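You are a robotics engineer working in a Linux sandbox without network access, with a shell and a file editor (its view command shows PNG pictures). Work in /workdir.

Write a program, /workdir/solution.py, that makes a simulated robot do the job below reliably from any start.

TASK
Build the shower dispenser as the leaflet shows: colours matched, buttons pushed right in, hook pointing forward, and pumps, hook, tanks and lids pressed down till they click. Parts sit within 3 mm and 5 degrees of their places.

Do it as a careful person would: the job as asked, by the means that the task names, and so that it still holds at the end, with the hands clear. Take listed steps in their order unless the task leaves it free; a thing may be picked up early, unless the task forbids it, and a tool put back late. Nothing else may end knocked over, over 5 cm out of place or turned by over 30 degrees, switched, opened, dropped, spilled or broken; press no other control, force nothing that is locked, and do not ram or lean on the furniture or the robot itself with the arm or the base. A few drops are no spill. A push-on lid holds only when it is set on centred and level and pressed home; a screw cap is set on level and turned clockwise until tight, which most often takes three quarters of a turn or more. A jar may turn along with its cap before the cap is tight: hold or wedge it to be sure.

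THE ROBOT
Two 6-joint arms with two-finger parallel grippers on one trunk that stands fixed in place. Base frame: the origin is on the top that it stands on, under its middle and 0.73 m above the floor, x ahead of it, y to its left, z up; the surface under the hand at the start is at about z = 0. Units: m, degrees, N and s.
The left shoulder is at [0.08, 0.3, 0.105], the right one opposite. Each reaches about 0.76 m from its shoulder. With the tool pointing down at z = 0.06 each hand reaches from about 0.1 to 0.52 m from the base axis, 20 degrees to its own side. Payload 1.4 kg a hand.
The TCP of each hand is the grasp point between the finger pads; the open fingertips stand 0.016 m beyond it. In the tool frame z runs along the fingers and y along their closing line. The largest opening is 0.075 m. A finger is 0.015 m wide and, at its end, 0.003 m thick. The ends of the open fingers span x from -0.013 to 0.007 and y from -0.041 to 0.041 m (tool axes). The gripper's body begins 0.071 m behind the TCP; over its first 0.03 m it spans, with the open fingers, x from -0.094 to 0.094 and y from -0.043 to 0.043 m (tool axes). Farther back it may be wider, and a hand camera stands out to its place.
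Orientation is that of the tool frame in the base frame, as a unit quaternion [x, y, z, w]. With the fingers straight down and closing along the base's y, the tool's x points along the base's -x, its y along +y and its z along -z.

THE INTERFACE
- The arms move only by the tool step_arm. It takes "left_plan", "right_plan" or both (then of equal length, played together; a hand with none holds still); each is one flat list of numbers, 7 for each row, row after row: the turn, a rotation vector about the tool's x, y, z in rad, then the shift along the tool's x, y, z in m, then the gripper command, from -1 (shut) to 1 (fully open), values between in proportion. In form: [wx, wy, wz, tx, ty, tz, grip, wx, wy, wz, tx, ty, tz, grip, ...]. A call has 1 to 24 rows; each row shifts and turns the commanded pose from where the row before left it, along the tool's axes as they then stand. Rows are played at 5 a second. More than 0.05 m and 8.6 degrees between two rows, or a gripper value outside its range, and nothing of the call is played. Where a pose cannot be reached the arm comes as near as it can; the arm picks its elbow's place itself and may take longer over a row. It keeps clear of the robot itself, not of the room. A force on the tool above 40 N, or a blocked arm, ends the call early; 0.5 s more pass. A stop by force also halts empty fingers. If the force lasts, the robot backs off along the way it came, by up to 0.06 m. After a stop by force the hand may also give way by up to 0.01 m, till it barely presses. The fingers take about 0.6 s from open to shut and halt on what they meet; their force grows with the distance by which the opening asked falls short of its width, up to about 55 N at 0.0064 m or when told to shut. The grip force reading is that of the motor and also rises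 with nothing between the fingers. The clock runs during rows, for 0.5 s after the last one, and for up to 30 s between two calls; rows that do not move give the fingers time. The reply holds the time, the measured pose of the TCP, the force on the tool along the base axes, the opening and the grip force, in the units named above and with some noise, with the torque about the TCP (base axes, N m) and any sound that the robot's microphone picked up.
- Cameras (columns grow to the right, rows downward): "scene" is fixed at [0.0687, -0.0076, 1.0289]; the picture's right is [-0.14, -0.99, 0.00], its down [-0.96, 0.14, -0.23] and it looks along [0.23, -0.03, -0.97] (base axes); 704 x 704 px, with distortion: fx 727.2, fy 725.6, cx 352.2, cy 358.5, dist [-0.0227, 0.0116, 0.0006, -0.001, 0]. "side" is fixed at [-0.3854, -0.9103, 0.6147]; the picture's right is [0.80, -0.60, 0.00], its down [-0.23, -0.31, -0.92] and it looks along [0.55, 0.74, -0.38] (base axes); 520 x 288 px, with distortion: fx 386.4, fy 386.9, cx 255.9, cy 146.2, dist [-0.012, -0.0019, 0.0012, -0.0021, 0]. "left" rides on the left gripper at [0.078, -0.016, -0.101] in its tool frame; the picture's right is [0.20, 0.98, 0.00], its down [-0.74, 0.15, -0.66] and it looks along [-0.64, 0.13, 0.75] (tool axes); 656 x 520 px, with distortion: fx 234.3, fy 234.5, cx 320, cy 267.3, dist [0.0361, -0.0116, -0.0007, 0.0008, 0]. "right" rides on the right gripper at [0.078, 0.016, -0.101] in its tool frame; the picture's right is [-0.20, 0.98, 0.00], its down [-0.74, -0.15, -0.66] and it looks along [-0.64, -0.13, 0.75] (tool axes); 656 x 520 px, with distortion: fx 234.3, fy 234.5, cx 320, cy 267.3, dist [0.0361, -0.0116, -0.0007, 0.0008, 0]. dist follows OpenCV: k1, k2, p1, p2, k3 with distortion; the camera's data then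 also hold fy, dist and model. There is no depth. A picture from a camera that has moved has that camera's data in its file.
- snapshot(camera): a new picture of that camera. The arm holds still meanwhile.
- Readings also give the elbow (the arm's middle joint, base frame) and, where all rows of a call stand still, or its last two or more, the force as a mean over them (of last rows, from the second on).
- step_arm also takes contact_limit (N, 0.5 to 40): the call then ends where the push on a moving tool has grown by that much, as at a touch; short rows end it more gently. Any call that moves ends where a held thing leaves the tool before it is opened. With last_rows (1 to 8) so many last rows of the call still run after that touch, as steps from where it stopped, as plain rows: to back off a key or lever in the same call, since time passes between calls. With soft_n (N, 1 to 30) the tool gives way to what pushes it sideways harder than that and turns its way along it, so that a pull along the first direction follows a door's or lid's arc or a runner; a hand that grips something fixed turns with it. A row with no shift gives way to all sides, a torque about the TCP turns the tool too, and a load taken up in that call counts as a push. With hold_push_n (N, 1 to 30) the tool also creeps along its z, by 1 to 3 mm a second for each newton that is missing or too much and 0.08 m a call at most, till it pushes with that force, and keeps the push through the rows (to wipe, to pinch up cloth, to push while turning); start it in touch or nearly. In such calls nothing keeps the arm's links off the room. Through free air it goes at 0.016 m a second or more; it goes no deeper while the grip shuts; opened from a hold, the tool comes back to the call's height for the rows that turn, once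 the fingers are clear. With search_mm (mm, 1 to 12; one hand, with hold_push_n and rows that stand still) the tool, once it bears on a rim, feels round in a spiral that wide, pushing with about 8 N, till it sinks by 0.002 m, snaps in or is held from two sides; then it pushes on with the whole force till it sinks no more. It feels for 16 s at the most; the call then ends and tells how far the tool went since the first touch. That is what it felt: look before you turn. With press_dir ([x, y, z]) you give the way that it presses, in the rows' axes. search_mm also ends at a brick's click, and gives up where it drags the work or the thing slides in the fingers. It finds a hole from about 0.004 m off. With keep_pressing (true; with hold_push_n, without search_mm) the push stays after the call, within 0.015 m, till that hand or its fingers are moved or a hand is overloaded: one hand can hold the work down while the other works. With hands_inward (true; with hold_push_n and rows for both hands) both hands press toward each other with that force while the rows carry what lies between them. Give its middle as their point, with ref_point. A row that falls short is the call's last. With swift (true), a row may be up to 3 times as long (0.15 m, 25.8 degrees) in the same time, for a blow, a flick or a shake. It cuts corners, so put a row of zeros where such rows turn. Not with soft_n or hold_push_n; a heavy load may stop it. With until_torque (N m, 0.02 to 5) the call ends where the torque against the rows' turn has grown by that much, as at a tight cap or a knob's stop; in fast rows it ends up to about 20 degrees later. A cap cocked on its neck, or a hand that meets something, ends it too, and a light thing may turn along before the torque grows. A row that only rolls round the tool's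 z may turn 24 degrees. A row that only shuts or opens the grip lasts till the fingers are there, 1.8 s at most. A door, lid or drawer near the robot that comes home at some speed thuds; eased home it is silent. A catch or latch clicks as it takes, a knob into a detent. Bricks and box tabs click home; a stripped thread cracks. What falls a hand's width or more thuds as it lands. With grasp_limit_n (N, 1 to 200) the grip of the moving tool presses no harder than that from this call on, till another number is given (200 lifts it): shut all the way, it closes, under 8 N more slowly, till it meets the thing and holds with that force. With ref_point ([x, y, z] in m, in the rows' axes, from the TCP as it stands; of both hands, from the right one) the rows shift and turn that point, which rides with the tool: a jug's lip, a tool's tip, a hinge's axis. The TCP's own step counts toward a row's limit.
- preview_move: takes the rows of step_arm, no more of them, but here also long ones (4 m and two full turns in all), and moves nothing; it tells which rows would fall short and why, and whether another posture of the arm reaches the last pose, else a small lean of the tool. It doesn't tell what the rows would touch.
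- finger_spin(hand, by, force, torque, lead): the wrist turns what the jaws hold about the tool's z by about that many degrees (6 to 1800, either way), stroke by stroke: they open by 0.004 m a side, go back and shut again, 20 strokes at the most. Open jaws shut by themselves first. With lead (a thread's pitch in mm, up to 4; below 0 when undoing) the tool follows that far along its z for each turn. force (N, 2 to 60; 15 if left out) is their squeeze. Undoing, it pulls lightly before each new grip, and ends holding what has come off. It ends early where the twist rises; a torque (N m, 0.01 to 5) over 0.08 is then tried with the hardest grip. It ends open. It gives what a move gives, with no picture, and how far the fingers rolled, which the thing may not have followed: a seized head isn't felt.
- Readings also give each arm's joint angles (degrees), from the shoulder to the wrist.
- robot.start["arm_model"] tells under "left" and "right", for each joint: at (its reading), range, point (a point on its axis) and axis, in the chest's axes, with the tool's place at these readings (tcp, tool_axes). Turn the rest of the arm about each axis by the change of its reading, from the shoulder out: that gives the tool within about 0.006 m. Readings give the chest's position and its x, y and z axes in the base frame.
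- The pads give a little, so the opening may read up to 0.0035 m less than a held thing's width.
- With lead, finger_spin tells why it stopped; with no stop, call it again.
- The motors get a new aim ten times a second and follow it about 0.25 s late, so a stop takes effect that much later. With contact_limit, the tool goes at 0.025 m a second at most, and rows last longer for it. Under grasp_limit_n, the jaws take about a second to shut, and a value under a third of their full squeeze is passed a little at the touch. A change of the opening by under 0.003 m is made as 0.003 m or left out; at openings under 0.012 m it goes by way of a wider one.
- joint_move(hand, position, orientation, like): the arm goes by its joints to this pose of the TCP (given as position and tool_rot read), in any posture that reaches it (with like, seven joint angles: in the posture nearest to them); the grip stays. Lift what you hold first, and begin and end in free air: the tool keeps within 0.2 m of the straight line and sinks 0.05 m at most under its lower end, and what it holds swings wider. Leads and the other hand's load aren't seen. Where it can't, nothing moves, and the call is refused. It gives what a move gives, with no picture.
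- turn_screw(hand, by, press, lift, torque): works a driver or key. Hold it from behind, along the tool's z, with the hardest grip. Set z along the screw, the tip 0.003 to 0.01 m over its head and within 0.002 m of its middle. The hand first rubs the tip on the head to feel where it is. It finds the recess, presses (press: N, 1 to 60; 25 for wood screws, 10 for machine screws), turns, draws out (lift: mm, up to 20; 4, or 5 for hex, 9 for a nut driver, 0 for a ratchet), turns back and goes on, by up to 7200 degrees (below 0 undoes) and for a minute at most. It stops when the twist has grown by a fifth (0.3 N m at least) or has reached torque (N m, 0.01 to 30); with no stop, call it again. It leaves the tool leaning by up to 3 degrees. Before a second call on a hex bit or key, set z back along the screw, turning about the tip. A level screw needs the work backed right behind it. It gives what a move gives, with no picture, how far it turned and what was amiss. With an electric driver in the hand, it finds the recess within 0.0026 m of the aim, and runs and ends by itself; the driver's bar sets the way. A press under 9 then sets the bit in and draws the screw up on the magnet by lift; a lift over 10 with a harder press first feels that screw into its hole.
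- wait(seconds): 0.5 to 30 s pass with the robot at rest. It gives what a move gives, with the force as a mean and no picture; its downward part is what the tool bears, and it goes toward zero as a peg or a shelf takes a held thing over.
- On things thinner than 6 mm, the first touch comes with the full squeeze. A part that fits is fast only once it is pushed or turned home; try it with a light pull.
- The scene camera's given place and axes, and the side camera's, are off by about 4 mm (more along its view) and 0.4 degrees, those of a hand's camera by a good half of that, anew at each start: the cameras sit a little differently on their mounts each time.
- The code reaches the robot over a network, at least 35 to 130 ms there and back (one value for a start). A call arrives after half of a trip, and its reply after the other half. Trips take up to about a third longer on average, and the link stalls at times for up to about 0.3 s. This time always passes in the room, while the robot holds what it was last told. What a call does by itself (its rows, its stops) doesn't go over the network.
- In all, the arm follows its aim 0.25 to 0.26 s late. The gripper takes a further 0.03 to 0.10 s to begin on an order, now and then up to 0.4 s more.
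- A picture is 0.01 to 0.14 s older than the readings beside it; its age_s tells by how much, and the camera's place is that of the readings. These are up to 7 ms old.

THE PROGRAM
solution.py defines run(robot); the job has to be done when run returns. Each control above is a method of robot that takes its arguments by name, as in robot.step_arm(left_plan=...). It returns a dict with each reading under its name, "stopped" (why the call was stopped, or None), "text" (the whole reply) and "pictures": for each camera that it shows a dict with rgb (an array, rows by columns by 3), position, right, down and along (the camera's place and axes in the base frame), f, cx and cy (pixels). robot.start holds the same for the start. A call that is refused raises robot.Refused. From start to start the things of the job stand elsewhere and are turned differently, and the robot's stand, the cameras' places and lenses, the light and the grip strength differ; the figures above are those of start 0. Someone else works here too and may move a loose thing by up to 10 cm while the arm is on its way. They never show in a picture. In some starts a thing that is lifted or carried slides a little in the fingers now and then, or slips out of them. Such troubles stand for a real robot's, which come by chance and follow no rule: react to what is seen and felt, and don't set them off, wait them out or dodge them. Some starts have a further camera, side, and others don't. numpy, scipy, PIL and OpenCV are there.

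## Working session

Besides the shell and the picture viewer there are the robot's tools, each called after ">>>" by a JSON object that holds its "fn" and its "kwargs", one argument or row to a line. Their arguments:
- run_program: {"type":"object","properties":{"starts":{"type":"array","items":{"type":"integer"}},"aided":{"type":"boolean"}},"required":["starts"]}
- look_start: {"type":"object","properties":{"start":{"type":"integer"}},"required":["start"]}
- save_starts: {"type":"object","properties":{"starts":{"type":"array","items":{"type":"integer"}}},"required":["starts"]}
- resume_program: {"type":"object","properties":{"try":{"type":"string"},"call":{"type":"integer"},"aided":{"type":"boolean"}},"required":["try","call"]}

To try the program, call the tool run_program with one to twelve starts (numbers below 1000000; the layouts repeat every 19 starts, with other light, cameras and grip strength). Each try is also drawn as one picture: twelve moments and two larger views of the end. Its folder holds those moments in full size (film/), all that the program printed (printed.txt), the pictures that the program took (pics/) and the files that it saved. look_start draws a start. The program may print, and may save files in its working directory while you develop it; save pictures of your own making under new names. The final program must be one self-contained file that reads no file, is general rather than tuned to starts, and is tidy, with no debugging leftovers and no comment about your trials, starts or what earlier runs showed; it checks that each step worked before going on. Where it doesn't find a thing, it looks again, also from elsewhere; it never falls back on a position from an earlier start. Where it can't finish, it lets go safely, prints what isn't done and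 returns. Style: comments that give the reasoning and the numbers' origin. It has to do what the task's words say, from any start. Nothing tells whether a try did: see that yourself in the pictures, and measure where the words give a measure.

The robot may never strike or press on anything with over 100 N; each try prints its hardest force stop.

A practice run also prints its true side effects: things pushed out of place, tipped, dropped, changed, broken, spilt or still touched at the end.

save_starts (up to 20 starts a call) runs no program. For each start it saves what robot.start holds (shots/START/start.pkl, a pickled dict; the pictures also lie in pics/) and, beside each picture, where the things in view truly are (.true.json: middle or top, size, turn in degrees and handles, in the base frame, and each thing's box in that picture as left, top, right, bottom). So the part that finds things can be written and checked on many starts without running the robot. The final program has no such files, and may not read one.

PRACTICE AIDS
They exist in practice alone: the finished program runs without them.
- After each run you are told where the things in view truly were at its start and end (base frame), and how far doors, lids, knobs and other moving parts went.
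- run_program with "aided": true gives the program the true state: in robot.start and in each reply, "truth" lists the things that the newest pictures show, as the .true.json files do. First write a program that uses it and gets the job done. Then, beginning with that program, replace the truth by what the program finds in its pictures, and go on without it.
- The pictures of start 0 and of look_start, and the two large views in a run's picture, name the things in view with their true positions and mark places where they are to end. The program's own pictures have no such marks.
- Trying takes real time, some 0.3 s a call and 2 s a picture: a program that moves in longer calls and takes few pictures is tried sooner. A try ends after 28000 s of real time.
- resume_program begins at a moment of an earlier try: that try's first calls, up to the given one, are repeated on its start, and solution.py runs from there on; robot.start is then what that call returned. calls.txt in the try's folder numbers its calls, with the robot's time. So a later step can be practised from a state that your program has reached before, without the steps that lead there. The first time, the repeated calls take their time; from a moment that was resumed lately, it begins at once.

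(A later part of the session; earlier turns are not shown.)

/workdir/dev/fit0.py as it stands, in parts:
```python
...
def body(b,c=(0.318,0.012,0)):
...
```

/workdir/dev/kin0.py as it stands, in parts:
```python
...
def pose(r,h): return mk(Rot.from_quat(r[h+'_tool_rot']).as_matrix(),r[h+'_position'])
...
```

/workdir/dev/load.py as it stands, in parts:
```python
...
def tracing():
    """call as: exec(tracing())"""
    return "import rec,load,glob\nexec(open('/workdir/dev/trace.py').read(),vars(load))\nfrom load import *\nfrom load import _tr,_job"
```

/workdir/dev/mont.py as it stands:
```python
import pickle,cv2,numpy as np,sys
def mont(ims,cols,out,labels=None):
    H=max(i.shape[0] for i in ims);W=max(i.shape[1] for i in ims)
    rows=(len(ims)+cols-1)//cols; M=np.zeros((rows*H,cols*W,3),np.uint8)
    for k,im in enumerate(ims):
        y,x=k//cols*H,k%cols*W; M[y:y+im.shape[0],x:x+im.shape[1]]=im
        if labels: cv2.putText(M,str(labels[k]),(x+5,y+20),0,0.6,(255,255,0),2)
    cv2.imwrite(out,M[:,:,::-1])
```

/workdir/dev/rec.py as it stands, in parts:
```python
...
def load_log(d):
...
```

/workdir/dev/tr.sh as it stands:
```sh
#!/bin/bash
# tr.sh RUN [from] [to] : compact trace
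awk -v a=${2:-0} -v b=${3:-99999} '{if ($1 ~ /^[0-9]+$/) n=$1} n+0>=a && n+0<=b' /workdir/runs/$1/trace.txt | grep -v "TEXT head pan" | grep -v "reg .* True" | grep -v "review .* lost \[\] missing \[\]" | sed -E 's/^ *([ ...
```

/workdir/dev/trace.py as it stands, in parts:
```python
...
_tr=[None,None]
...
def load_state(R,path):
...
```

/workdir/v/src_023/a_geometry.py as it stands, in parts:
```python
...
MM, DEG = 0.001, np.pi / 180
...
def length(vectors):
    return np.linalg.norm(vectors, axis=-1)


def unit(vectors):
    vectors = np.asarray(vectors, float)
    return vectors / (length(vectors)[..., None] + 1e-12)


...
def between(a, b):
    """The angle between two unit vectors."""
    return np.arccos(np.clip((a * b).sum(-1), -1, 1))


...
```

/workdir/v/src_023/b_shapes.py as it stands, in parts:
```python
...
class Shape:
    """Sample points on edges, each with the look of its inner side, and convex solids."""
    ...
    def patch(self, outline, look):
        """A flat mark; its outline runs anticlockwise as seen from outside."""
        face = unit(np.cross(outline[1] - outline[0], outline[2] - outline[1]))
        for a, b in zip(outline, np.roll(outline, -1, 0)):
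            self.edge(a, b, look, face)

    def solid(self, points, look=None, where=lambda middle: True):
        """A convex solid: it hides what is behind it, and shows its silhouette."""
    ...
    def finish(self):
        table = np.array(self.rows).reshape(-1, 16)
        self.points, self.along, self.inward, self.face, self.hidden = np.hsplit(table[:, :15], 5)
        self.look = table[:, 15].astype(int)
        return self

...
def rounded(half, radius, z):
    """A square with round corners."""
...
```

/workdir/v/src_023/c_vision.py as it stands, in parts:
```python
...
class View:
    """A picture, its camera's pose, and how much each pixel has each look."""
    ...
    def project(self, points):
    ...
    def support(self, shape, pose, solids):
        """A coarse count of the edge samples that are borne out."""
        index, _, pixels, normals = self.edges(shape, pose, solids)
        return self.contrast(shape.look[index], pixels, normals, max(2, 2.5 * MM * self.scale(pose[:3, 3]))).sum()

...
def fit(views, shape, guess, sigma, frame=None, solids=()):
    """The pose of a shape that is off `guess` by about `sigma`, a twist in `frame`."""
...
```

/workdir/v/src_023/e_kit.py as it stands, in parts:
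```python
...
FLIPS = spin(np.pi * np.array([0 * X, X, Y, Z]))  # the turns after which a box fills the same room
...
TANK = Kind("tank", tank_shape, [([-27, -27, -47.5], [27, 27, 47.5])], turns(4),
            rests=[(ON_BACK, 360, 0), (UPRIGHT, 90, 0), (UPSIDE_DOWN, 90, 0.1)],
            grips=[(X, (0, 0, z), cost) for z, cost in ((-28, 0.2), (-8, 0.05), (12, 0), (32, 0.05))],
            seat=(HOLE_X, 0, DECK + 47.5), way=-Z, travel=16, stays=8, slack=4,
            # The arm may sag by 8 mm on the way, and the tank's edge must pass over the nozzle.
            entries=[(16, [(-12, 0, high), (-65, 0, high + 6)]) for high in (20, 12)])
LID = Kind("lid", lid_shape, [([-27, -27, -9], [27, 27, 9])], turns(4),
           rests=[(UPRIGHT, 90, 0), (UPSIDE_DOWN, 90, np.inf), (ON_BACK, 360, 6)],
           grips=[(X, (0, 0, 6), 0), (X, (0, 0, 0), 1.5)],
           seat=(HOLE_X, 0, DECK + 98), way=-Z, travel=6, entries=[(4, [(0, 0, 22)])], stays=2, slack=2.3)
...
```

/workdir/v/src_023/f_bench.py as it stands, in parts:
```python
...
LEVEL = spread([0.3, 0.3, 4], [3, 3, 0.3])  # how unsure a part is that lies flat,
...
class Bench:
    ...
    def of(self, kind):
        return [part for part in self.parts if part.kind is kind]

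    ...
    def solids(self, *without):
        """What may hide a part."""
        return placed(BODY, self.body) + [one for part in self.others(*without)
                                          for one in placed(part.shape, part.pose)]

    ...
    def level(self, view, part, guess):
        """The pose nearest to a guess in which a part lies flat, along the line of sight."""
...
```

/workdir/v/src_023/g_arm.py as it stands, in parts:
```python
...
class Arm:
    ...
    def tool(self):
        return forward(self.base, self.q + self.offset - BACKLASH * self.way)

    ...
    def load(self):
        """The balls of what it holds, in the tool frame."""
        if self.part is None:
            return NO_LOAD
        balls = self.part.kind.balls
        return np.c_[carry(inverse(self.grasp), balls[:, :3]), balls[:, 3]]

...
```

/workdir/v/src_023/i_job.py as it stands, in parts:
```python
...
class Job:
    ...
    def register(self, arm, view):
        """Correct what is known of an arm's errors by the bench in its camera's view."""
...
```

```bash
cd /workdir; cat src/c_vision.py; sed -n '/^def lid_shape/,/^def body_shape/p' src/b_shapes.py | head -40; for s in 58 80 61 81 85 86 87 83; do echo $s $(grep "pick .* lid" runs/023_start$s/trace.txt | grep -c "up\[[^]]*-[01]\.[0-9 ]*\] cost") ; done
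```

```text
# --------------------------------------------------------------------------
# Vision: fitting a shape's edges to pictures.
# --------------------------------------------------------------------------

def soft(value, width):
    return 1 / (1 + np.exp(np.clip(-value / width, -20, 20)))


def sample(image, pixels):
    """Bilinear look-up of an n x m array of pixels."""
    return cv2.remap(image, pixels.astype(np.float32), None, cv2.INTER_LINEAR,
                     borderMode=cv2.BORDER_REPLICATE)


def given_pose(picture):
    axes = np.array([picture["right"], picture["down"], picture["along"]]).T
    return rigid(Rotation.from_matrix(axes).as_matrix(), picture["position"])


class View:
    """A picture, its camera's pose, and how much each pixel has each look."""

    def __init__(self, picture, pose, solids=()):
        self.pose, self.solids = pose, list(solids)
        self.rgb = picture["rgb"].astype(np.float32)
        self.focal = np.array([picture["f"], picture.get("fy", picture["f"])])
        self.centre = np.array([picture["cx"], picture["cy"]])
        self.lens = np.array(picture.get("dist", np.zeros(5)), float)
        self.size = np.array(self.rgb.shape[1::-1])
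        # Ratios of the channels stay put when the light changes. As logarithms
        # (red / green, blue / green), the board is at (0.31, -0.16).
        red, green, blue = np.log(cv2.GaussianBlur(self.rgb, (0, 0), 0.7) + 8).transpose(2, 0, 1)
        u, v, level = red - green, blue - green, (red + green + blue) / 3
        board = (abs(u - 0.31) < 0.12) & (abs(v + 0.16) < 0.12) & (abs(level - 4.45) < 0.45)
        middle = 4.5
        if board.mean() > 0.02:
            u, v = u - np.median(u[board]) + 0.31, v - np.median(v[board]) - 0.16
            middle = np.median(level[board])
        # The limits lie between white (0.05, 0) and each colour with the lamp's glare on it.
        rosy = u + 0.1 * soft(red - np.log(256), 0.01)  # where red is at its top, there is more of it
        tints = np.array([np.minimum(v - u - 0.16, -u - 0.03), np.minimum(rosy - 0.15, rosy + 1.5 * v - 0.26),
                          np.minimum(-u, -v) - 0.06])
        grey = soft(0.23 - u + v, 0.05) * soft(-tints.max(0), 0.035)
        # A part tints the white beside it, so its own fuller colour must count for more.
        colours = list(soft(tints, 0.035) * np.clip(0.7 + tints, 0.7, 1.2))
        bright = soft(level - middle - 0.2, 0.1)
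        brown = soft(u - 0.22, 0.03) * soft(-v, 0.03) * soft(middle + 0.5 - level, 0.1)
        # A pump is told from the board by its hue, and from grey things by its brightness.
        black, white = grey * (1 - bright), grey * bright
        self.looks = np.array(colours + [2 * level, -2 * level, grey, black, brown, soft(-v - 0.8, 0.05),
                                         0.8 * (black - level), 0.5 * (white + grey + level), 2 * level],
                              np.float32)
        # How much a step in brightness, either way, counts for an edge of each look.
        self.blind = 1.0 * (np.array(LOOKS) == "crease")

    def project(self, points):
        local = (points - self.pose[:3, 3]) @ self.pose[:3, :3]
        flat = local[..., :2] / np.maximum(local[..., 2:], 0.01)
        x, y = flat[..., 0], flat[..., 1]
        k1, k2, p1, p2, k3 = self.lens
        r2 = np.minimum(x * x + y * y, 3.6)  # the lens model folds back beyond the corners
        gain = 1 + r2 * (k1 + r2 * (k2 + r2 * k3))
        bent = np.stack([x * gain + 2 * p1 * x * y + p2 * (r2 + 2 * x * x),
                         y * gain + 2 * p2 * x * y + p1 * (r2 + 2 * y * y)], -1)
        return bent * self.focal + self.centre

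    def at_height(self, pixels, z):
        """Where the rays of these pixels meet a level plane."""
        flat = cv2.undistortPoints(((pixels - self.centre) / self.focal).reshape(-1, 1, 2),
                                   np.eye(3), self.lens)[:, 0]
        rays = np.c_[flat, np.ones(len(flat))] @ self.pose[:3, :3].T
        eye = self.pose[:3, 3]
        return eye + rays * ((z - eye[2]) / np.minimum(rays[:, 2], -1e-3))[:, None]

    def scale(self, point):
        """Pixels per metre at a point."""
        return self.focal[0] / np.maximum((point - self.pose[:3, 3]) @ self.pose[:3, 2], 0.03)

    def outline(self, corners):
        """A mask of what a convex thing with these corners covers."""
        pairs = np.array(list(itertools.combinations(corners, 2)))
        points = np.linspace(pairs[:, 0], pairs[:, 1], 12).reshape(-1, 3)
        points = points[unit(points - self.pose[:3, 3]) @ self.pose[:3, 2] > 0.3]
        mask = np.zeros(self.size[::-1], np.uint8)
        if len(points) > 2:
            cv2.fillConvexPoly(mask, cv2.convexHull(np.rint(self.project(points)).astype(np.int32)), 1)
        return mask

    def blobs(self, look, z, allowed, least=0.5):
        """Patches of a look, laid on a level plane: their points and areas."""
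        mask = (self.looks[LOOKS.index(look)] > least).astype(np.uint8) & allowed
        mask = cv2.morphologyEx(mask, cv2.MORPH_OPEN, np.ones((3, 3), np.uint8))
        for contour in cv2.findContours(mask, cv2.RETR_LIST, cv2.CHAIN_APPROX_NONE)[0]:
            if cv2.contourArea(contour, oriented=True) < 0:  # the others are holes
                points = self.at_height(contour[:, 0].astype(float), z)
                yield points, cv2.contourArea(points[:, :2].astype(np.float32))

    def sees(self, points, solids=()):
        """Which points are in the picture, with no solid in front of them."""
        pixels, eye = self.project(points), self.pose[:3, 3]
        seen = ((pixels > 3) & (pixels < self.size - 4)).all(1)
        seen &= (points - eye) @ self.pose[:3, 2] > 0.02
        for planes in self.solids + list(solids):
            start = planes[:, :3] @ eye + planes[:, 3]
            rate = (points[seen] - eye) @ planes[:, :3].T
            share = -start / np.where(abs(rate) < 1e-12, 1e-12, rate)
            enter = np.where(rate < 0, share, 0).max(1)
            leave = np.where(rate >= 0, share, 1).min(1)
            seen[seen] = np.maximum(enter, 0) >= np.minimum(leave, 1)
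        return seen

    def edges(self, shape, pose, solids=()):
        """The edge samples in sight: numbers, points, pixels and inward normals."""
        to_eye = unit(carry(inverse(pose), self.pose[None, :3, 3]) - shape.points)
        least = np.where(shape.hidden.any(1), 0, 0.15)  # marks blur at a grazing angle
        # An edge seen end on covers few pixels, so it keeps only as few of its samples.
        kept = np.arange(len(least)) * 0.618 % 1 < 1.25 * across(shape.along, to_eye)
        facing = (shape.face * to_eye).sum(1)
        if shape.chrome and not self.blind.all():  # by its hue, a face that mirrors the board is board
            kept &= shape.hidden.any(1) | ((2 * facing[:, None] * shape.face - to_eye) @ pose[2, :3] > 0)
        index = np.flatnonzero(kept & (facing > least) & ((shape.hidden * to_eye).sum(1) <= 0))
        points = carry(pose, shape.points[index])
        seen = self.sees(points, list(solids) + placed(shape, pose, -0.4 * MM))
        index, points = index[seen], points[seen]
        pixels = self.project(points)
        along, inward = (self.project(points + 1e-4 * way[index] @ pose[:3, :3].T) - pixels
                         for way in (shape.along, shape.inward))
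        normals = unit(along[:, ::-1] * [-1, 1])
        return index, points, pixels, normals * np.sign((normals * inward).sum(1))[:, None]

    def contrast(self, looks, pixels, normals, reach):
        """How much more of its look lies inside each edge than outside it."""
        inner, outer = (np.clip(np.rint(pixels + way * reach * normals), 0, self.size - 1).astype(int)
                        for way in (1, -1))
        step = self.looks[looks, inner[..., 1], inner[..., 0]] - self.looks[looks, outer[..., 1], outer[..., 0]]
        if self.blind[looks].any():
            plain = self.looks[-1, inner[..., 1], inner[..., 0]] - self.looks[-1, outer[..., 1], outer[..., 0]]
            step = np.where(self.blind[looks], np.maximum(step, self.blind[looks] * np.minimum(abs(plain), 1)), step)
        return np.clip(step, -0.5, 1)

    def support(self, shape, pose, solids):
        """A coarse count of the edge samples that are borne out."""
        index, _, pixels, normals = self.edges(shape, pose, solids)
        return self.contrast(shape.look[index], pixels, normals, max(2, 2.5 * MM * self.scale(pose[:3, 3]))).sum()

    def search(self, looks, pixels, normals, reach):
        """The offset of the best edge along each normal, and its strength (0 to 1)."""
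        offsets = np.arange(-round(2 * reach), round(2 * reach) + 1) / 2
        line = pixels[:, None] + offsets[:, None] * normals[:, None]
        across = normals[:, None]
        step = length(sample(self.rgb, line + across / 2) - sample(self.rgb, line - across / 2))
        # A bright colour bleeds 2 px into a dark ground, but a narrow mark must be sampled nearer.
        match = np.sort([self.contrast(looks[:, None], line, across, r) for r in (1.6, 2.6, 3.6)], 0)[1:].mean(0)
        strength = np.clip(1.3 * match, 0, 1) * np.minimum(1.3 * step / (step + 10), 1)
        peak = (step[:, 1:-1] >= step[:, 2:]) & (step[:, 1:-1] > step[:, :-2])
        strength = strength[:, 1:-1] * peak
        best = (strength * np.exp(-0.5 * (offsets[1:-1] / reach) ** 2)).argmax(1)
        row = np.arange(len(best))
        a, b, c = (step[row, best + k] for k in range(3))
        fine = np.clip(0.5 * (a - c) / np.minimum(a - 2 * b + c, -1e-6), -1, 1)
        return offsets[best + 1] + fine / 2, strength[row, best]

    def slopes(self, points, normals, frame):
        """Pixels that each edge moves along its normal for a twist in `frame`."""
        local = (points - self.pose[:3, 3]) @ self.pose[:3, :3]
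        pull = normals * self.focal / local[:, 2:]
        pull = np.c_[pull, -(pull * local[:, :2]).sum(1) / local[:, 2]]
        pull = pull @ self.pose[:3, :3].T @ frame[:3, :3]
        return np.c_[np.cross(carry(inverse(frame), points), pull), pull]


def placed(shape, pose, grow=1.5 * MM):
    """A shape's solids at a pose, as planes."""
    back = inverse(pose)
    return [planes @ back - [0, 0, 0, grow] for planes in shape.solids]


@dataclass
class Fit:
    pose: np.ndarray
    score: float        # the share of the edges in sight that were found in place
    count: int          # edge samples in sight
    weight: np.ndarray  # what the pictures tell of a twist in the fit's frame (1 / covariance)

    @property
    def merit(self):
        """The edges explained, beyond the 0.3 of them that chance may give."""
        return (self.score - 0.3) * self.count


def fit(views, shape, guess, sigma, frame=None, solids=()):
    """The pose of a shape that is off `guess` by about `sigma`, a twist in `frame`."""
    frame = shift(guess[:3, 3]) if frame is None else frame
    local = inverse(frame) @ guess
    rng = np.random.default_rng(0)

    def sightings(six):
        pose = frame @ twist(six) @ local
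        found = [(view, *view.edges(shape, pose, solids)) for view in views]
        return [entry for entry in found if len(entry[1])]

    def doubt(found, sigma):
        """By how many pixels the edges may be off."""
        return max([np.sqrt(((view.slopes(points, normals, frame) * sigma) ** 2).sum(1).mean())
                    for view, _, points, _, normals in found], default=0)

    # Far off, nearest edges mislead: draw poses and keep the best, in rounds.
    six, width = np.zeros(6), sigma
    found = sightings(six)
    for _ in range(7):
        off = doubt(found, width)
        if off < 1.5:
            break
        draws = six + width * np.r_[np.zeros((1, 6)), rng.normal(size=(300, 6))]
        poses, merit = frame @ twist(draws) @ local, -0.7 * ((draws / sigma) ** 2).sum(1)
        for view, index, points, _, normals in found:
            pick = rng.permutation(len(index))[:200]
            pixels = view.project(carry(poses, shape.points[index[pick]]))
            widest = np.maximum(5 * MM * view.scale(points[pick, None]), 5)  # within the narrower marks
            for reach in (2, np.clip(off / 2, 3, widest)):
                merit += view.contrast(shape.look[index[pick]], pixels, normals[pick], reach).sum(1) / 2
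        best = draws[np.argsort(-merit)[:15]]
        six, width = best[:7].mean(0), 0.25 * width + 0.75 * best.std(0)
        found = sightings(six)

    # Then Gauss-Newton on the distances to the edges, searching ever nearer.
    weight, hits = np.zeros((6, 6)), [np.zeros(0)]
    for reach in (6, 4, 3, 2.5, 2, 2):
        if not found:
            break
        # Close by, the 0.25 mm to which a shape is known count for more than the blur.
        coarse = np.concatenate([np.hypot(0.95, 0.35 * MM * view.scale(points))
                                 for view, _, points, _, _ in found])
        reach = min(reach, 2 + 2 * doubt(found, sigma))
        slope, offset, strength = (np.concatenate(column) for column in zip(*[
            (view.slopes(points, normals, frame),
             *view.search(shape.look[index], pixels, normals, reach * np.median(coarse) ** 2))
            for view, index, points, pixels, normals in found]))
        slope, offset, step = slope / coarse[:, None], offset / coarse, np.zeros(6)
        for _ in range(4):
            miss = offset - slope @ step
            trust = strength / (1 + (miss / (reach / 4)) ** 2) / (reach / 3) ** 2
            weight = slope.T @ (trust[:, None] * slope)
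            step = np.linalg.solve(weight + np.diag(sigma ** -2.0),
                                   slope.T @ (trust * offset) - six / sigma ** 2)
        hits = [strength * np.exp(-0.5 * ((offset - slope @ step) / 0.8) ** 2)]
        six = untwist(twist(step) @ twist(six))
        found = sightings(six)
    hits = hits[0]
    return Fit(frame @ twist(six) @ local, hits.sum() / max(len(hits), 1), len(hits), weight)


def sweep(view, shape, poses, span, solids=()):
    """Slide a shape over the table from each pose; the best places, likeliest first."""
    step = 3 * MM if max(span) < 0.06 else 5 * MM
    slides = np.stack(np.meshgrid(*(np.arange(-s, s + MM, step) for s in span)), -1).reshape(-1, 2)
    results = []
    for pose in poses:
        index, points, pixels, normals = view.edges(shape, pose, solids)
        if len(index) < 12:
            continue
        pick = np.unique(np.linspace(0, len(index) - 1, 90).astype(int))
        rates = np.array([view.project(points[pick] + MM * way) - pixels[pick] for way in (X, Y)]) / MM
        moved = pixels[pick] + np.tensordot(slides, rates, 1)
        reach = max(2, step * view.scale(pose[:3, 3]))
        merit = view.contrast(shape.look[index[pick]], moved, normals[pick], reach).mean(1)
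        # Of two equal matches, the one that explains more edges is the likelier.
        results.append((merit.max() * len(index) ** 0.3, shift([*slides[merit.argmax()], 0]) @ pose))
    return [pose for _, pose in sorted(results, key=lambda result: -result[0])]
def lid_shape(colour):
    shape = Shape(3)
    shape.solid(np.vstack([rounded(27, 7.5, -3), rounded(27, 7.5, 7), rounded(24.5, 5, 9)]), colour)
    shape.solid(np.vstack([rounded(21, 4, -9), rounded(23, 4, -3)]))
    return shape.finish()


def tank_shape(colour):
    """Clear walls, with a band round the foot and a label on every side."""
    shape = Shape(4)
    band = (-43.5, -25.5)
    shape.solid(np.vstack([rounded(27, 7, -47.5), rounded(27, 7, 47.5)]), "grey",
                where=lambda middle: not band[0] < middle[2] < band[1])
    for out in (X, Y, -X, -Y):
        side = np.cross(Z, out)
        shape.patch(oblong(27.3 * out + 4.5 * Z, 18.9 * side, 22.5 * Z), colour)
        for z, inward in zip(band, (Z, -Z)):
            middle = 27.2 * out + z * Z
            shape.edge(middle - 20 * side, middle + 20 * side, colour, out, inward)
    return shape.finish()


def hook_shape():
    """A block and its wire."""
    shape, half = Shape(2.5, chrome=True), np.array([12, 8, 22])
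    shape.solid(block(-half, half))
    for out in (X, Y, Z, -X, -Y, -Z):
        side = np.roll(out, 1)
        shape.patch(oblong(out * half, side * (half - 0.2), np.cross(out, side) * (half - 0.2)), "grey")
    for ends in ([[-12, 0, 12], [-30, 0, 12]], [[-30, 0, 12], [-34, 0, 24]]):  # its bright core only
        shape.solid(rod(*ends, 2.6), "grey", where=lambda middle: length(middle - np.mean(ends, 0)) < 3)
    shape.patch(rod(*ends, 3)[12:], "grey")  # its cut end
    return shape.finish()


# The body's frame lies on the table under the middle of its outline.
BOARD_TOP, DECK, FRONT, PLATE_TOP = 12, 62, -40.5, 102
BAY = {"blue": 77, "pink": 13, "green": -51}  # y of each colour's column
HOLE_X, SLOT, WINDOW_Z = 7.5, np.array([4.5, -97.5, DECK]), 38

58 19
80 12
61 11
81 14
85 11
86 14
87 18
83 11
```

```bash
cd /workdir/dev; cat looks.py; cat rec.py | head -50; sed -n '/^class Shape/,/^def pump_shape/p' ../src/b_shapes.py; grep -n "true .* tilt 1[78][0-9]" ../runs/023_start{58,80,85,86,83}/trace.txt | grep pick | cut -c1-170 | awk 'NR%6==1' | head
```

```text
"""python3 looks.py RUN n1 n2 ... : redo these looks with the present code (n = number of the snapshot call)"""
from load import *
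import rec,load
exec(open('trace.py').read(),vars(load)); from load import *; from load import _tr,_job
def redo(d,n,L=None):
    R=rec.Replay(d) if L is None else L; R.n=n-1; _tr[:]=[None,R]
    job=load_state(R,f'{d}/st/look_{n-1}.pkl'); load.save_state=lambda *a:None
    return job,job.looker,job.look(job.looker)
def show(job,arm,v,s=1.5,crop=None):
    b=job.bench; items=[(BODY,b.body)]+[(p.shape,p.pose) for p in b.others()]
    im=overlay(v,items,s,gamma=0.7); so=v.solids; v.solids=placed(finger_shape(arm.gap),arm.tool(),-0.5*MM)
    for sh,P,col in ([(arm.part.shape,arm.tool()@inverse(arm.grasp),(0,255,255))] if arm.part else [])+[(finger_shape(arm.gap),arm.tool(),(0,255,0))]:
        for u in v.edges(sh,P)[2]: cv2.circle(im,tuple(np.round(((u+.5)*s-.5)*16).astype(int)),14,col,-1,cv2.LINE_AA,4)
    v.solids=so
    if crop:
        c=v.project(carry(arm.tool(),np.array([[0,0,0.01]])))[0]*s; x,y=np.clip(c-crop/2,0,np.array(im.shape[1::-1])-crop).astype(int); im=im[y:y+crop,x:x+crop]
    return im
if __name__=='__main__':
    d=sys.argv[1]; R=rec.Replay(d); ims=[]; ns=[int(a) for a in sys.argv[2:] if a.isdigit()]; zoom='z' in sys.argv
    for n in ns: ims.append(show(*redo(d,n,R),*((2.5,600) if zoom else (1.4,None))))
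    mont(ims,3 if zoom else 2,'../v/a.png',ns)
"""dev wrapper: records every call, and can replay them."""
import pickle,cv2,numpy as np,os,time
def pack(r):
    r=dict(r)
    if 'pictures' in r: r['pictures']={c:dict(p,rgb=cv2.imencode('.png',p['rgb'],[cv2.IMWRITE_PNG_COMPRESSION,1])[1]) for c,p in r['pictures'].items()}
    return r
def unpack(r):
    r=dict(r)
    if 'pictures' in r: r['pictures']={c:dict(p,rgb=cv2.imdecode(p['rgb'],1)) for c,p in r['pictures'].items()}
    return r
class Rec:
    def __init__(s,robot,n0=0):
        s.robot=robot; s.start=robot.start; s.Refused=robot.Refused; s.f=open('log.pkl','wb'); s.n=n0; s.last=robot.start; s.truth=robot.start.get('truth'); s.time=0; s.k_=0
        s.put(('start',{'n0':n0},pack(robot.start)))
    def put(s,x):
        if s.f.tell()>25e6: s.k=getattr(s,'k_',0)+1; s.k_=s.k; s.f.close(); s.f=open('log%d.pkl'%s.k,'wb')
        pickle.dump(x,s.f); s.f.flush()
    def __getattr__(s,name):
        if name.startswith('__'): raise AttributeError(name)
        def call(**k):
            r=getattr(s.robot,name)(**k); s.n+=1; s.put((name,k,pack(r)))
            if 'left_position' in r: s.last=r; s.time=r['time']
            if r.get('truth'): s.truth=r['truth']
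            return r
        return call
def load_log(d):
    L=[]
    for k in range(99):
        p=os.path.join(d,'log%s.pkl'%(k or ''))
        if not os.path.exists(p): break
        f=open(p,'rb')
        while True:
            try: L.append(pickle.load(f))
            except Exception: break
    return L
class End(BaseException): pass
class Replay:
    class Refused(Exception): pass
    def __init__(s,d,n=0,stop=None):
        s.L=load_log(d); s.start=unpack(s.L[0][2]); s.n0=s.L[0][1].get('n0',0); s.n=s.n0; s.stop=stop or len(s.L)-1+s.n0; s.last=s.start; s.truth=s.start.get('truth'); s.time=0
    def __getattr__(s,name):
        if name.startswith('__'): raise AttributeError(name)
        def call(**k):
            if s.n>=s.stop: raise End('end')
            s.n+=1; nm,kk,r=s.L[s.n-s.n0]
            if nm!=name or set(k)!=set(kk): raise End(f'call {s.n} differs: {nm} {list(kk)} vs {name} {list(k)}')
            if 'left_position' in r: s.last=r; s.time=r['time']
            if r.get('truth'): s.truth=r['truth']
            return unpack(r)
        return call
class Shape:
    """Sample points on edges, each with the look of its inner side, and convex solids."""

    def __init__(self, spacing, chrome=False):
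        self.spacing, self.chrome = spacing, chrome
        self.rows, self.solids, self.corners = [], [], np.zeros((0, 3))

    def edge(self, a, b, look, face, inward=None, hidden=(0, 0, 0)):
        """Seen while `face` is turned to the camera and `hidden` is not."""
        a, b = np.asarray(a, float), np.asarray(b, float)
        along, count = unit(b - a), max(1, round(length(b - a) / self.spacing))
        inward = np.cross(face, along) if inward is None else inward
        for share in (np.arange(count) + 0.5) / count:
            self.rows.append([*(a + share * (b - a)) * MM, *along, *unit(inward), *face, *hidden,
                              LOOKS.index(look)])

    def patch(self, outline, look):
        """A flat mark; its outline runs anticlockwise as seen from outside."""
        face = unit(np.cross(outline[1] - outline[0], outline[2] - outline[1]))
        for a, b in zip(outline, np.roll(outline, -1, 0)):
            self.edge(a, b, look, face)

    def solid(self, points, look=None, where=lambda middle: True):
        """A convex solid: it hides what is behind it, and shows its silhouette."""
        hull = ConvexHull(points)
        self.solids.append(np.unique(hull.equations.round(6), axis=0) * [1, 1, 1, MM])
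        self.corners = np.vstack([self.corners, points[hull.vertices] * MM])
        for corners, plane, beside in zip(hull.simplices, hull.equations, hull.neighbors):
            for k, other in enumerate(hull.equations[beside, :3]):
                a, b = points[np.delete(corners, k)]
                if look and plane[:3] @ other < 0.9999 and where((a + b) / 2):
                    self.edge(a, b, look, plane[:3], -plane[:3] - other, other)

    def finish(self):
        table = np.array(self.rows).reshape(-1, 16)
        self.points, self.along, self.inward, self.face, self.hidden = np.hsplit(table[:, :15], 5)
        self.look = table[:, 15].astype(int)
        return self

    def joined(self, members):
        """This shape with others at their poses. Of those, only dark and coloured edges are plain enough."""
        whole = Shape(0)
        whole.rows, whole.solids = list(self.rows), list(self.solids)
        for shape, pose in members:
            ways = [way @ pose[:3, :3].T for way in (shape.along, shape.inward, shape.face, shape.hidden)]
            rows = np.hstack([carry(pose, shape.points), *ways, shape.look[:, None]])
            whole.rows += [row for row, look in zip(rows, shape.look) if LOOKS[look] in COLOURS + ("dark",)]
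            whole.solids += [planes @ inverse(pose) for planes in shape.solids]
        return whole.finish()


def ring(radius, z, sides=24):
    angle = np.arange(sides) * 2 * np.pi / sides
    return np.c_[radius * np.cos(angle), radius * np.sin(angle), np.full(sides, z)]


def rounded(half, radius, z):
    """A square with round corners."""
    angle = np.array([0, 30, 60, 90]) * DEG
    return np.array([[(half - radius) * sx + radius * np.cos(a + k * np.pi / 2),
                      (half - radius) * sy + radius * np.sin(a + k * np.pi / 2), z]
                     for k, (sx, sy) in enumerate([(1, 1), (-1, 1), (-1, -1), (1, -1)])
                     for a in angle])


def oblong(middle, u, v):
    return np.array([middle - u - v, middle + u - v, middle + u + v, middle - u + v])


def block(low, high):
    return np.array(list(itertools.product(*zip(low, high))), float)


def rod(a, b, radius):
    along = unit(np.subtract(b, a))
    circle = ring(radius, 0, 12) @ np.array([Y, np.cross(along, Y), along])
    return np.vstack([circle + a, circle + b])


def pump_shape():
../runs/023_start58/trace.txt:916: 760 1676.8  pick blue lid [  0. 200.  21.] up[0. 0. 1.] cost 1.6 left lean 30 w54 0.0s true [ -2. 201.  21.] tilt 180 yaw 90.0, est-tru
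../runs/023_start58/trace.txt:1140: 932 1971.7  pick blue lid [  0. 200.  21.] up[0. 0. 1.] cost 2.6 left lean 40 w54 0.0s true [  0. 204.  21.] tilt 180 yaw 123.0, est-t
../runs/023_start58/trace.txt:1477:1168 2336.1  pick blue lid [  0. 200.  21.] up[0. 0. 1.] cost 2.6 left lean 40 w54 0.0s true [ -1. 202.  21.] tilt 180 yaw 123.0, est-t
../runs/023_start58/trace.txt:1810:1392 2679.6  pick blue lid [  0. 200.  21.] up[0. 0. 1.] cost 2.6 left lean 40 w54 0.0s true [  1. 204.  21.] tilt 180 yaw 123.0, est-t
../runs/023_start80/trace.txt:756: 657 1542.5  pick pink lid [ -4. 206.  21.] up[ 0. -0.  1.] cost 1.4 left lean 30 w54 0.0s true [ -5. 203.  21.] tilt 180 yaw 90.0, est-
../runs/023_start80/trace.txt:1090: 904 1943.4  pick pink lid [ -8. 198.  21.] up[0. 0. 1.] cost 1.4 left lean 30 w54 0.0s true [ -5. 199.  21.] tilt 180 yaw -151.0, est-
../runs/023_start80/trace.txt:1421:1149 2338.5  pick green lid [  93. -419.    9.] up[0. 0. 1.] cost 3.5 right lean 40 w54 0.6s true [ 14. -48. 166.] tilt 180 yaw 90.0, e
../runs/023_start80/trace.txt:1594:1271 2538.5  pick pink lid [  0. 202.  21.] up[ 0. -0.  1.] cost 1.4 left lean 30 w54 0.0s true [ -1. 198.  21.] tilt 180 yaw 92.0, est
../runs/023_start80/trace.txt:1773:1405 2759.0  pick pink lid [ -7. 195.  21.] up[ 0. -0.  1.] cost 1.4 left lean 30 w54 0.0s true [ -4. 196.  21.] tilt 180 yaw -150.0, e
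../runs/023_start85/trace.txt:1418:1147 2400.8  pick pink lid [ -3. 203.  21.] up[ 0. -0.  1.] cost 2.1 left lean 30 w54 0.0s true [ -4. 200.  21.] tilt 180 yaw 1.0, est-
```

```bash
cd /workdir/dev; cat > mklids.py <<'EOF'
"""close looks and scene views of lids that lie on the ground, with their true way up -> lids.pkl"""
from load import *
import rec,re
out=[]
for d in sorted(glob.glob('../runs/023_start*')):
    L=rec.load_log(d); B=np.array([t for t in L[0][2]['truth'] if t['name']=='dispenser body'][0]['centre'])*[1,1,0]
    exec(tracing()); k=0
    class R: start={}
    ns=sorted(int(f.split('_')[-1][:-4]) for f in glob.glob(d+'/st/look_*.pkl'))
    for n in ns:
        if n+1>=len(L) or L[n+1][0]!='snapshot': continue
        T_=L[n+1][2].get('truth') or []
        job=load_state(R(),f'{d}/st/look_{n}.pkl'); arm=job.looker
        if arm.part is not None or not any(p.home for p in job.bench.of(TANK)): continue
        eye=(arm.tool()@arm.mount)[:3,3]
        for p in job.bench.of(LID):
            t=[t for t in T_ if t['name']==p.colour+' tank lid']
            if p.pose is None or p.seat is not None or not t or length(p.pose[:3,3]-eye)>0.2: continue
            t=t[0]
            if min(t['tilt'],180-t['tilt'])>25 or length(np.array(t['centre'])-B+job.bench.body[:3,3]-p.pose[:3,3])>0.015: continue
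            out.append((d,n,p.colour,t['tilt'],L[n+1][2]['pictures'][arm.hand]))
    print(d,len(out),sum(o[3]>90 for o in out),flush=True)
up=[o for o in out if o[3]<90]; down=[o for o in out if o[3]>90]
pickle.dump(up[::max(1,len(up)//35)]+down[::max(1,len(down)//30)],open('lids.pkl','wb'))
EOF
python3 mklids.py | tail -2; ls -la lids.pkl; cat > t64.py <<'EOF'
from load import *
exec(tracing()); import load; load.save_state=lambda *a:None; load.T=lambda *a:None
class R: start={}; n=0; time=0; truth=None
def get(e):
    d,n,c,tilt,pic=e; job=load_state(R(),f'{d}/st/look_{n}.pkl'); arm=job.looker; _tr[:]=[open('/dev/null','w'),R()]
    v=View(dict(pic,rgb=cv2.imdecode(pic['rgb'],1)),arm.mount); job.register(arm,v)
    return job,v,[p for p in job.bench.of(LID) if p.colour==c][0]
if __name__=='__main__':
    E=pickle.load(open('lids.pkl','rb')); dn=[e for e in E if e[3]>90]; up=[e for e in E if e[3]<90]; ims=[]
    for e in dn[::max(1,len(dn)//8)][:8]+up[::len(up)//4][:4]:
        job,v,p=get(e); c=v.project(p.pose[None,:3,3])[0]; x,y=np.clip(c-75,0,v.size-150).astype(int)
        ims.append(cv2.resize(v.rgb[y:y+150,x:x+150].astype(np.uint8),None,fx=2,fy=2,interpolation=cv2.INTER_CUBIC))
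    mont(ims,4,'../v/a.png')
EOF
python3 t64.py
```

```text
../runs/023_start86 81 30
../runs/023_start87 91 30
-rw-r--r-- 1 agent agent 42223185 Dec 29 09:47 lids.pkl
```

View /workdir/v/a.png

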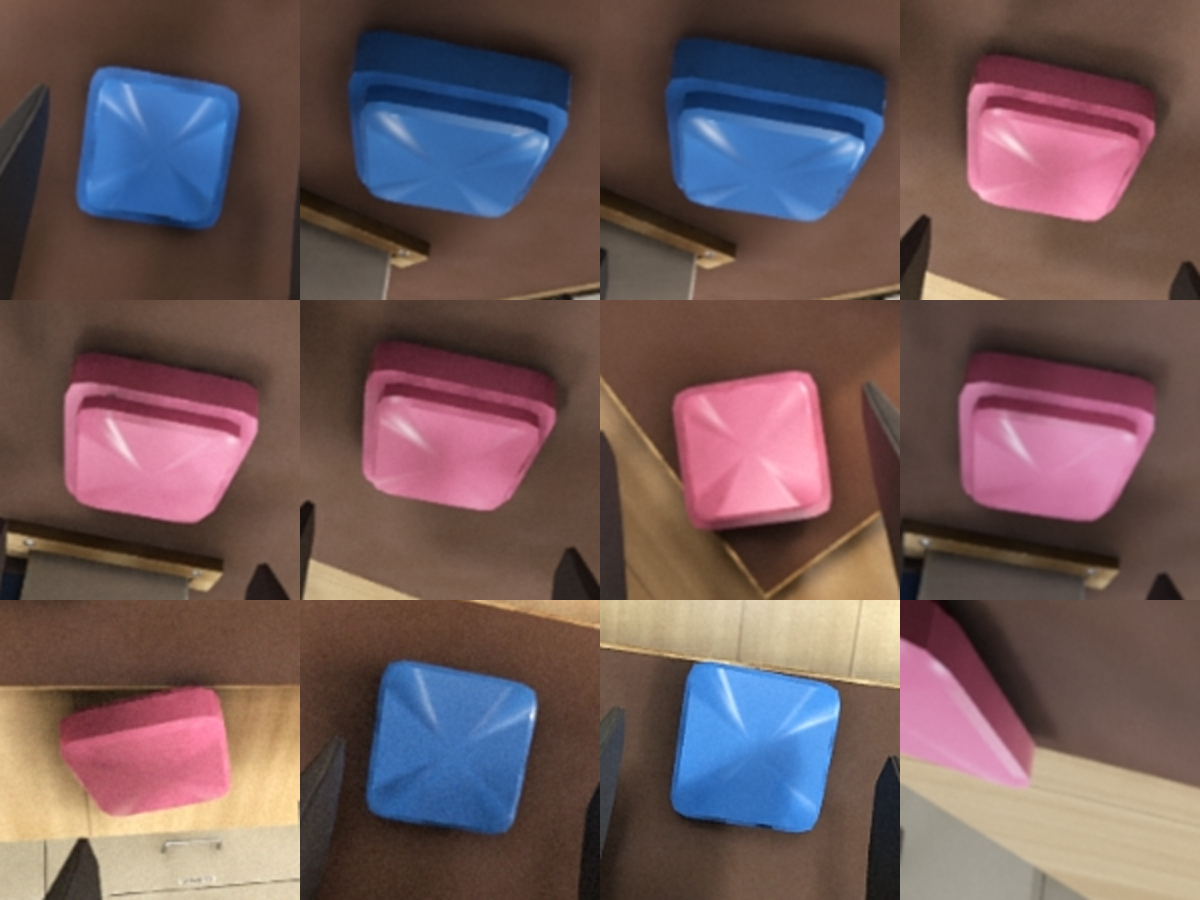

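```bash
cd /workdir/dev; grep -n "LOOKS =" -A3 ../src/b_shapes.py; grep -n crease ../src/b_shapes.py; cat > t65.py <<'EOF'
from t64 import *
def shape2(c,rs):
    s=Shape(3); s.solid(np.vstack([rounded(27, 7.5, -3), rounded(27, 7.5, 7), rounded(24.5, 5, 9)]), c)
    s.solid(np.vstack([rounded(21, 4, -9), rounded(23, 4, -3)]))
    for r,z in rs: s.patch(rounded(r,4,z)[::-1],'crease')
    return s.finish()
E=pickle.load(open('lids.pkl','rb')); rows=[]
for e in E[int(sys.argv[1])::2]:
    job,v,p=get(e); b=job.bench; so=b.solids(p); row=[e[3],]
    P=p.pose if p.pose[2,2]>0 else p.pose@FLIPS[1]
    for rs in ([],[(23.3,-3)],[(23.3,-3),(22.5,-7.5)]):
        sh=shape2(p.colour,rs); f=[fit([v],sh,b.level(v,p,P@F),LEVEL,solids=so) for F in FLIPS[:2]]
        row+=[f[0].score,f[1].score,v.support(sh,f[1].pose,so)-v.support(sh,f[0].pose,so)]
    print('%3d'%row[0],' | '.join('%.2f %.2f %5.1f'%tuple(row[k:k+3]) for k in (1,4,7)),'%.0f'%(between(unit(v.pose[:3,3]-P[:3,3]),Z)/DEG),flush=True)
EOF
python3 t65.py 0 > /tmp/g1.txt & python3 t65.py 1 > /tmp/g2.txt; wait; cat /tmp/g1.txt /tmp/g2.txt | sort -n -s -k1,1 | awk 'NR%2==1'
```

```text
9:LOOKS = COLOURS + ("light", "dark", "grey", "black", "brown", "yellow", "barrel", "nozzle", "crease")
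10-
11-
12-class Shape:
9:LOOKS = COLOURS + ("light", "dark", "grey", "black", "brown", "yellow", "barrel", "nozzle", "crease")
107:            shape.edge(middle - along, middle + along, "crease", a - b / 9, b - a, a / 9 - b)
  0 0.85 0.59 -23.0 | 0.85 0.53  -2.3 | 0.85 0.39   5.6 62
  0 0.74 0.46 -14.5 | 0.74 0.43   6.0 | 0.74 0.37  23.7 60
  0 0.00 0.00   0.0 | 0.00 0.00   0.0 | 0.00 0.00   0.0 36
  0 0.66 0.39  -6.5 | 0.66 0.43   9.7 | 0.66 0.34  24.1 68
  0 0.95 0.64  -0.1 | 0.95 0.35  15.3 | 0.95 0.24  31.1 7
  0 0.92 0.59 -18.4 | 0.92 0.32  -6.5 | 0.92 0.27  37.8 14
  0 0.91 0.57 -12.8 | 0.91 0.30  15.3 | 0.91 0.31  26.5 6
  0 0.94 0.62  -0.0 | 0.94 0.34  13.3 | 0.94 0.23  28.6 7
  0 0.93 0.78   0.0 | 0.93 0.41  20.1 | 0.93 0.30  42.6 7
  0 0.94 0.93   2.0 | 0.94 0.64   3.5 | 0.94 0.47   5.8 48
  0 0.94 0.88   1.0 | 0.94 0.69   7.9 | 0.94 0.47  15.6 53
  0 0.89 0.65 -17.6 | 0.89 0.39   3.7 | 0.89 0.36  22.9 59
  0 0.65 0.45  -3.2 | 0.65 0.42   9.9 | 0.65 0.33  16.0 60
  0 0.00 0.00   0.0 | 0.00 0.00   0.0 | 0.00 0.00   0.0 34
  0 0.96 0.74   1.0 | 0.96 0.38   7.5 | 0.96 0.29  19.0 18
  0 0.94 0.72  -0.1 | 0.94 0.38  16.3 | 0.94 0.24  37.2 6
  0 0.95 0.70   2.0 | 0.95 0.46  15.4 | 0.95 0.28  44.1 29
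  0 0.90 0.58 -24.4 | 0.90 0.53  -2.8 | 0.90 0.37   6.5 65
  0 0.71 0.62 -12.3 | 0.71 0.45  10.1 | 0.71 0.32  33.5 52
  0 0.78 0.00  -3.0 | 0.78 0.00  -3.0 | 0.78 0.00  -3.0 22
  0 0.86 0.61  -2.7 | 0.86 0.33   8.3 | 0.86 0.29  22.5 6
  0 0.92 0.61  -4.8 | 0.92 0.33   5.9 | 0.92 0.29  22.2 6
  0 0.86 0.85   1.0 | 0.86 0.59   9.8 | 0.86 0.51  27.4 39
  0 0.89 0.51 -22.7 | 0.89 0.24  -6.8 | 0.89 0.30  35.0 7
  0 0.86 0.92   0.0 | 0.86 0.76   1.4 | 0.86 0.47   9.4 44
  0 0.00 0.00   0.0 | 0.00 0.00   0.0 | 0.00 0.00   0.0 56
  0 0.93 0.78  -6.1 | 0.93 0.42   9.3 | 0.93 0.32  32.6 6
  0 0.89 0.59 -23.6 | 0.89 0.39  -4.2 | 0.89 0.29   6.3 56
  0 0.97 0.68  -0.1 | 0.97 0.39  13.8 | 0.97 0.29  18.7 6
 14 0.37 0.47  -8.7 | 0.37 0.44   5.4 | 0.37 0.24  13.6 43
 18 0.29 0.38   0.1 | 0.29 0.22   4.0 | 0.29 0.25  15.3 60
180 0.50 0.82  -0.6 | 0.50 0.65  25.8 | 0.50 0.59  55.8 58
180 0.53 0.84  -3.7 | 0.53 0.69  23.4 | 0.53 0.62  54.9 59
180 0.65 0.85 -12.1 | 0.65 0.67  12.1 | 0.65 0.60  58.3 52
180 0.64 0.88 -11.0 | 0.64 0.68  14.0 | 0.64 0.59  60.2 53
180 0.64 0.86 -19.4 | 0.64 0.62   2.1 | 0.64 0.56  49.9 52
180 0.59 0.88 -13.8 | 0.59 0.69  13.3 | 0.59 0.60  54.0 51
180 0.54 0.83 -12.5 | 0.54 0.66  13.5 | 0.54 0.57  48.3 52
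180 0.68 0.96   0.0 | 0.68 0.66  30.4 | 0.68 0.58  60.1 6
180 0.52 0.84  -3.4 | 0.52 0.68  22.6 | 0.52 0.62  53.3 58
180 0.63 0.87 -19.1 | 0.63 0.68   7.5 | 0.63 0.58  52.8 53
180 0.61 0.89 -20.0 | 0.61 0.67   7.8 | 0.61 0.60  53.9 51
180 0.61 0.75 -18.0 | 0.61 0.52   4.5 | 0.61 0.48  46.7 51
180 0.59 0.85 -20.1 | 0.59 0.64   7.7 | 0.59 0.54  52.9 52
180 0.60 0.86 -16.3 | 0.60 0.71  10.9 | 0.60 0.62  51.1 51
180 0.59 0.86 -15.4 | 0.59 0.68  12.2 | 0.59 0.60  52.2 52
```

```bash
cd /workdir/dev; for s in 58 75 80 68 61 81 82 83 84 85 86 87; do f=../runs/023_start$s/trace.txt; l=$(grep -m1 "ADVANCE \['blue lid" $f | awk '{print $1}'); echo "== $s lids from $l: $(awk -v l=$l '$1+0<l' $f | grep "TROUBLE\|SHOVE\|unblock" | cut -c1-110 | tr '\n' ';')"; done; n=$(grep -m1 "left the tool" ../runs/023_start86/trace.txt | awk '{print $1}'); ./tr.sh 023_start86 $((n-7)) $((n+12)) | cut -c1-170
```

```text
== 58 lids from 509: 
== 75 lids from 538:  121  317.2  unblock pump inf; 141  375.0  unblock pump 5.1;
== 80 lids from 464: 
== 68 lids from 522: 
== 61 lids from 703:  448  972.7 TROUBLE the hook does not go into its seat ;
== 81 lids from 575:   90  253.2  unblock pump 6.8;  93  265.0 TROUBLE the pump is not where it was ; 103  297.7  unblock pump inf;
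== 82 lids from 604:  267  678.4  unblock blue button 7.1; 290  736.8 TROUBLE the right arm was stopped (out of reach) ; 368  878.8  unblock green button 12.5;
== 83 lids from 555: 
== 84 lids from 515: 
== 85 lids from 662:  136  339.9  unblock pump inf; 154  396.0  unblock pump 4.0; 333  812.0  unblock green button inf; 349  855.2  unblock green button 6.5; 390  946.1  unblock hook 8.3; 409  996.2  unblock hook 6.6;
== 86 lids from 575:  348  786.6 TROUBLE the right arm was stopped (stopped in row 7 (right hand): the held thing left the tool; th; 532 1240.7 TROUBLE the blue tank has shifted in the fingers ;
== 87 lids from 551: 
340 pick hook [-100 160 20] up[-0 -1 0] cost 2.0 right lean 50 w24 true [-104 148 20] tilt 90 yaw -35.0, est-true [2.9 -0.4 -0.1]
342 settle x2 1.1 [-0.19 -0.22 -0.06 0.12 0.99 -0.59]
343 glide [-0.66 2.3 0.26] F [0.1 -0.2 1.2]
344 fingers 0.0 -> 23.3 58.3
345 glide [0.04 0.13 -2.3] F [0.2 -0.7 -3.2]
346 hand 0.54/62 [-0.03 0.49 -0.14 0.19 -0.30 -1.68] gap 23.3
346 true [-104 147 56] tilt 90 yaw -101.0, est-true [1.9 0 0.8]
346 place SEAT8 [4 -97 76] up[0 0 1] lean 39
347 TEXT stopped in row 7 (right hand): the held thing left the tool; the commanded pose is now the measured one
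348 TROUBLE the right arm was stopped (stopped in row 7 (right hand): the held thing left the tool; the commanded pose is now the measured one) 
348 ADVANCE ['hook']
351 pick hook [-76 138 20] up[0 -1 -0] cost 3.8 right lean 40 w24 true [-82 126 20] tilt 90 yaw -38.0, est-true [1.1 0.3 -0]
351 pick hook [-76 138 20] up[0 -1 -0] cost 3.8 right lean 40 w24 true [-82 126 20] tilt 90 yaw -38.0, est-true [1.1 0.3 -0]
354 pick hook [-75 137 20] up[-0 -1 -0] cost 3.2 right lean 40 w24 true [-82 126 20] tilt 90 yaw -38.0, est-true [2 -0.1 -0]
357 settle x3 0.7 [0.25 -0.19 -0.25 1.06 0.06 2.31]
358 glide [-0.24 0.31 0.48] F [0.7 -0.2 1.3]
359 fingers 0.0 -> 23.1 58.1
```

```bash
cd /workdir/dev; ./tr.sh 023_start86 517 540 | grep -v "fingers\|glide" | cut -c1-150; echo; ./tr.sh 023_start82 283 291 | cut -c1-200; echo; ./tr.sh 023_start61 372 398 | grep -v "fingers\|settle" | cut -c1-150 | head -40
```

```text
519 hand 0.79/137 [0.03 0.11 -0.04 -0.98 0.03 -0.06] gap 53.0
519 true [-85 245 100] tilt 90 yaw -164.0, est-true [0.6 0.4 0.6]
519 place SEAT16 [8 77 110] up[0 0 1] lean 40
522 hand 0.72/134 [0.00 -0.13 -0.09 0.11 0.11 -0.39] gap 53.0
522 true [-63 83 145] tilt 2 yaw 90.0, est-true [0.5 0.5 0.3]
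527 settle x4 0.9 [0.12 -0.20 -0.02 0.40 -0.49 0.86]
528 hand 0.69/137 [-0.14 0.07 0.35 3.92 0.01 6.11] gap 53.0
528 true [8 76 122] tilt 1 yaw 90.0, est-true [-0 0 -0.6]
533 hand 0.72/138 [0.16 -0.43 -0.03 0.28 0.04 -0.93] gap 53.0
533 true [-62 77 146] tilt 0 yaw 90.0, est-true [0.9 -0.3 -0.3]
533 place stage [0 200 59] up[0 0 1] lean 39
535 hand 0.67/137 [-0.01 0.42 0.03 -0.31 -0.03 1.12] gap 53.0
535 true [-4 198 103] tilt 1 yaw 179.0, est-true [1.4 0.4 -1.2]
539 ADVANCE ['blue tank']

283 hand 0.83/42 [-0.20 -0.08 0.09 -0.21 -0.07 0.32] gap 35.0
283 true [-62 77 38] tilt 2 yaw 90.0, est-true [-0.4 -0.1 -1.2]
283 gate [-0.39 0.14 0.01 0.11 -0.14 -0.83]
284 glide [-0.55 -0.35 -1.39] F [-1.8 5.8 -0.2]
286 hand 0.80/15 [-0.16 -0.07 0.14 -0.65 0.01 0.29] gap 35.0
286 true [-41 76 37] tilt 2 yaw 90.0, est-true [-0.4 0.5 -1.7]
286 sink True [-0.91 -0.46 -2.27]
287 fingers 43.0 -> 43.0 0.1
288 glide [-0.73 -0.88 2.12] F [2.1 -7.5 -1.4]
288 ADVANCE ['blue button', 'green button']
288 push blue button right cost 1.0 lean 50
289 TEXT right hand out of reach, approached as far as the arm can: row 24 (row 24: the arm would meet the robot's body; short by 0.006 m and 1.0 degrees)
290 TROUBLE the right arm was stopped (out of reach) 
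290 ADVANCE ['blue button', 'green button']
290 push blue button right cost 1.1 lean 55

372 hand 0.58/76 [-0.01 0.39 0.04 0.01 0.02 0.28] gap 23.0
372 true [-9 -95 85] tilt 7 yaw -89.0, est-true [0.7 -2 0]
372 sink False [-0.26 0.62 7.54]
373 glide [-1.4 -1.56 -1.1] F [0.3 1.5 -2.9]
379 hand 0.63/84 [-0.07 -0.09 -0.02 -0.11 -0.08 0.09] gap 23.0
379 true [-8 -97 88] tilt 6 yaw -89.0, est-true [-0.2 -1.5 -0.6]
379 gate [-0.05 0.18 -0.12 0.31 -0.37 -1.10]
380 glide [0.77 0.87 6.53] F [0.3 -1 2.1]
381 bear 4 [1.56 -0.33 5.47] F [1.4 0.2 1.5] lag 4.4
382 bear 7 [1.59 -0.79 4.44] F [-0.3 1.7 7.4] lag 6.9
384 hand 0.56/76 [0.13 0.54 -0.08 0.17 0.09 0.19] gap 23.0
384 true [-8 -96 85] tilt 7 yaw -89.0, est-true [-0.2 -1.9 -0.2]
384 sink False [-0.15 -0.29 7.32]
385 glide [-1.92 -0.66 -0.91] F [-0.6 0.2 -3.5]
389 hand 0.60/84 [0.03 -0.20 -0.04 0.01 0.00 -0.18] gap 23.0
389 true [-5 -97 89] tilt 5 yaw -89.0, est-true [-0.2 -1.6 -0.5]
393 hand 0.59/84 [-0.01 -1.05 0.02 -0.22 -0.06 -0.56] gap 23.0
393 true [-8 -96 87] tilt 5 yaw -89.0, est-true [0.4 -1.9 0.3]
395 hand 0.53/86 [-0.08 -0.83 0.09 -0.09 -0.02 -0.50] gap 23.0
395 true [-7 -95 89] tilt 7 yaw -89.0, est-true [0.2 -2.6 0.3]
395 gate [-0.88 0.37 0.08 0.20 -0.27 0.74]
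396 glide [-0.5 1.43 7.24] F [-0.2 -0.2 4]
397 bear 4 [0.07 0.63 6.08] F [-0.2 1.7 2.6] lag 4.5
398 bear 7 [0.54 0.03 5.24] F [1.1 0.3 6.3] lag 7.0
```

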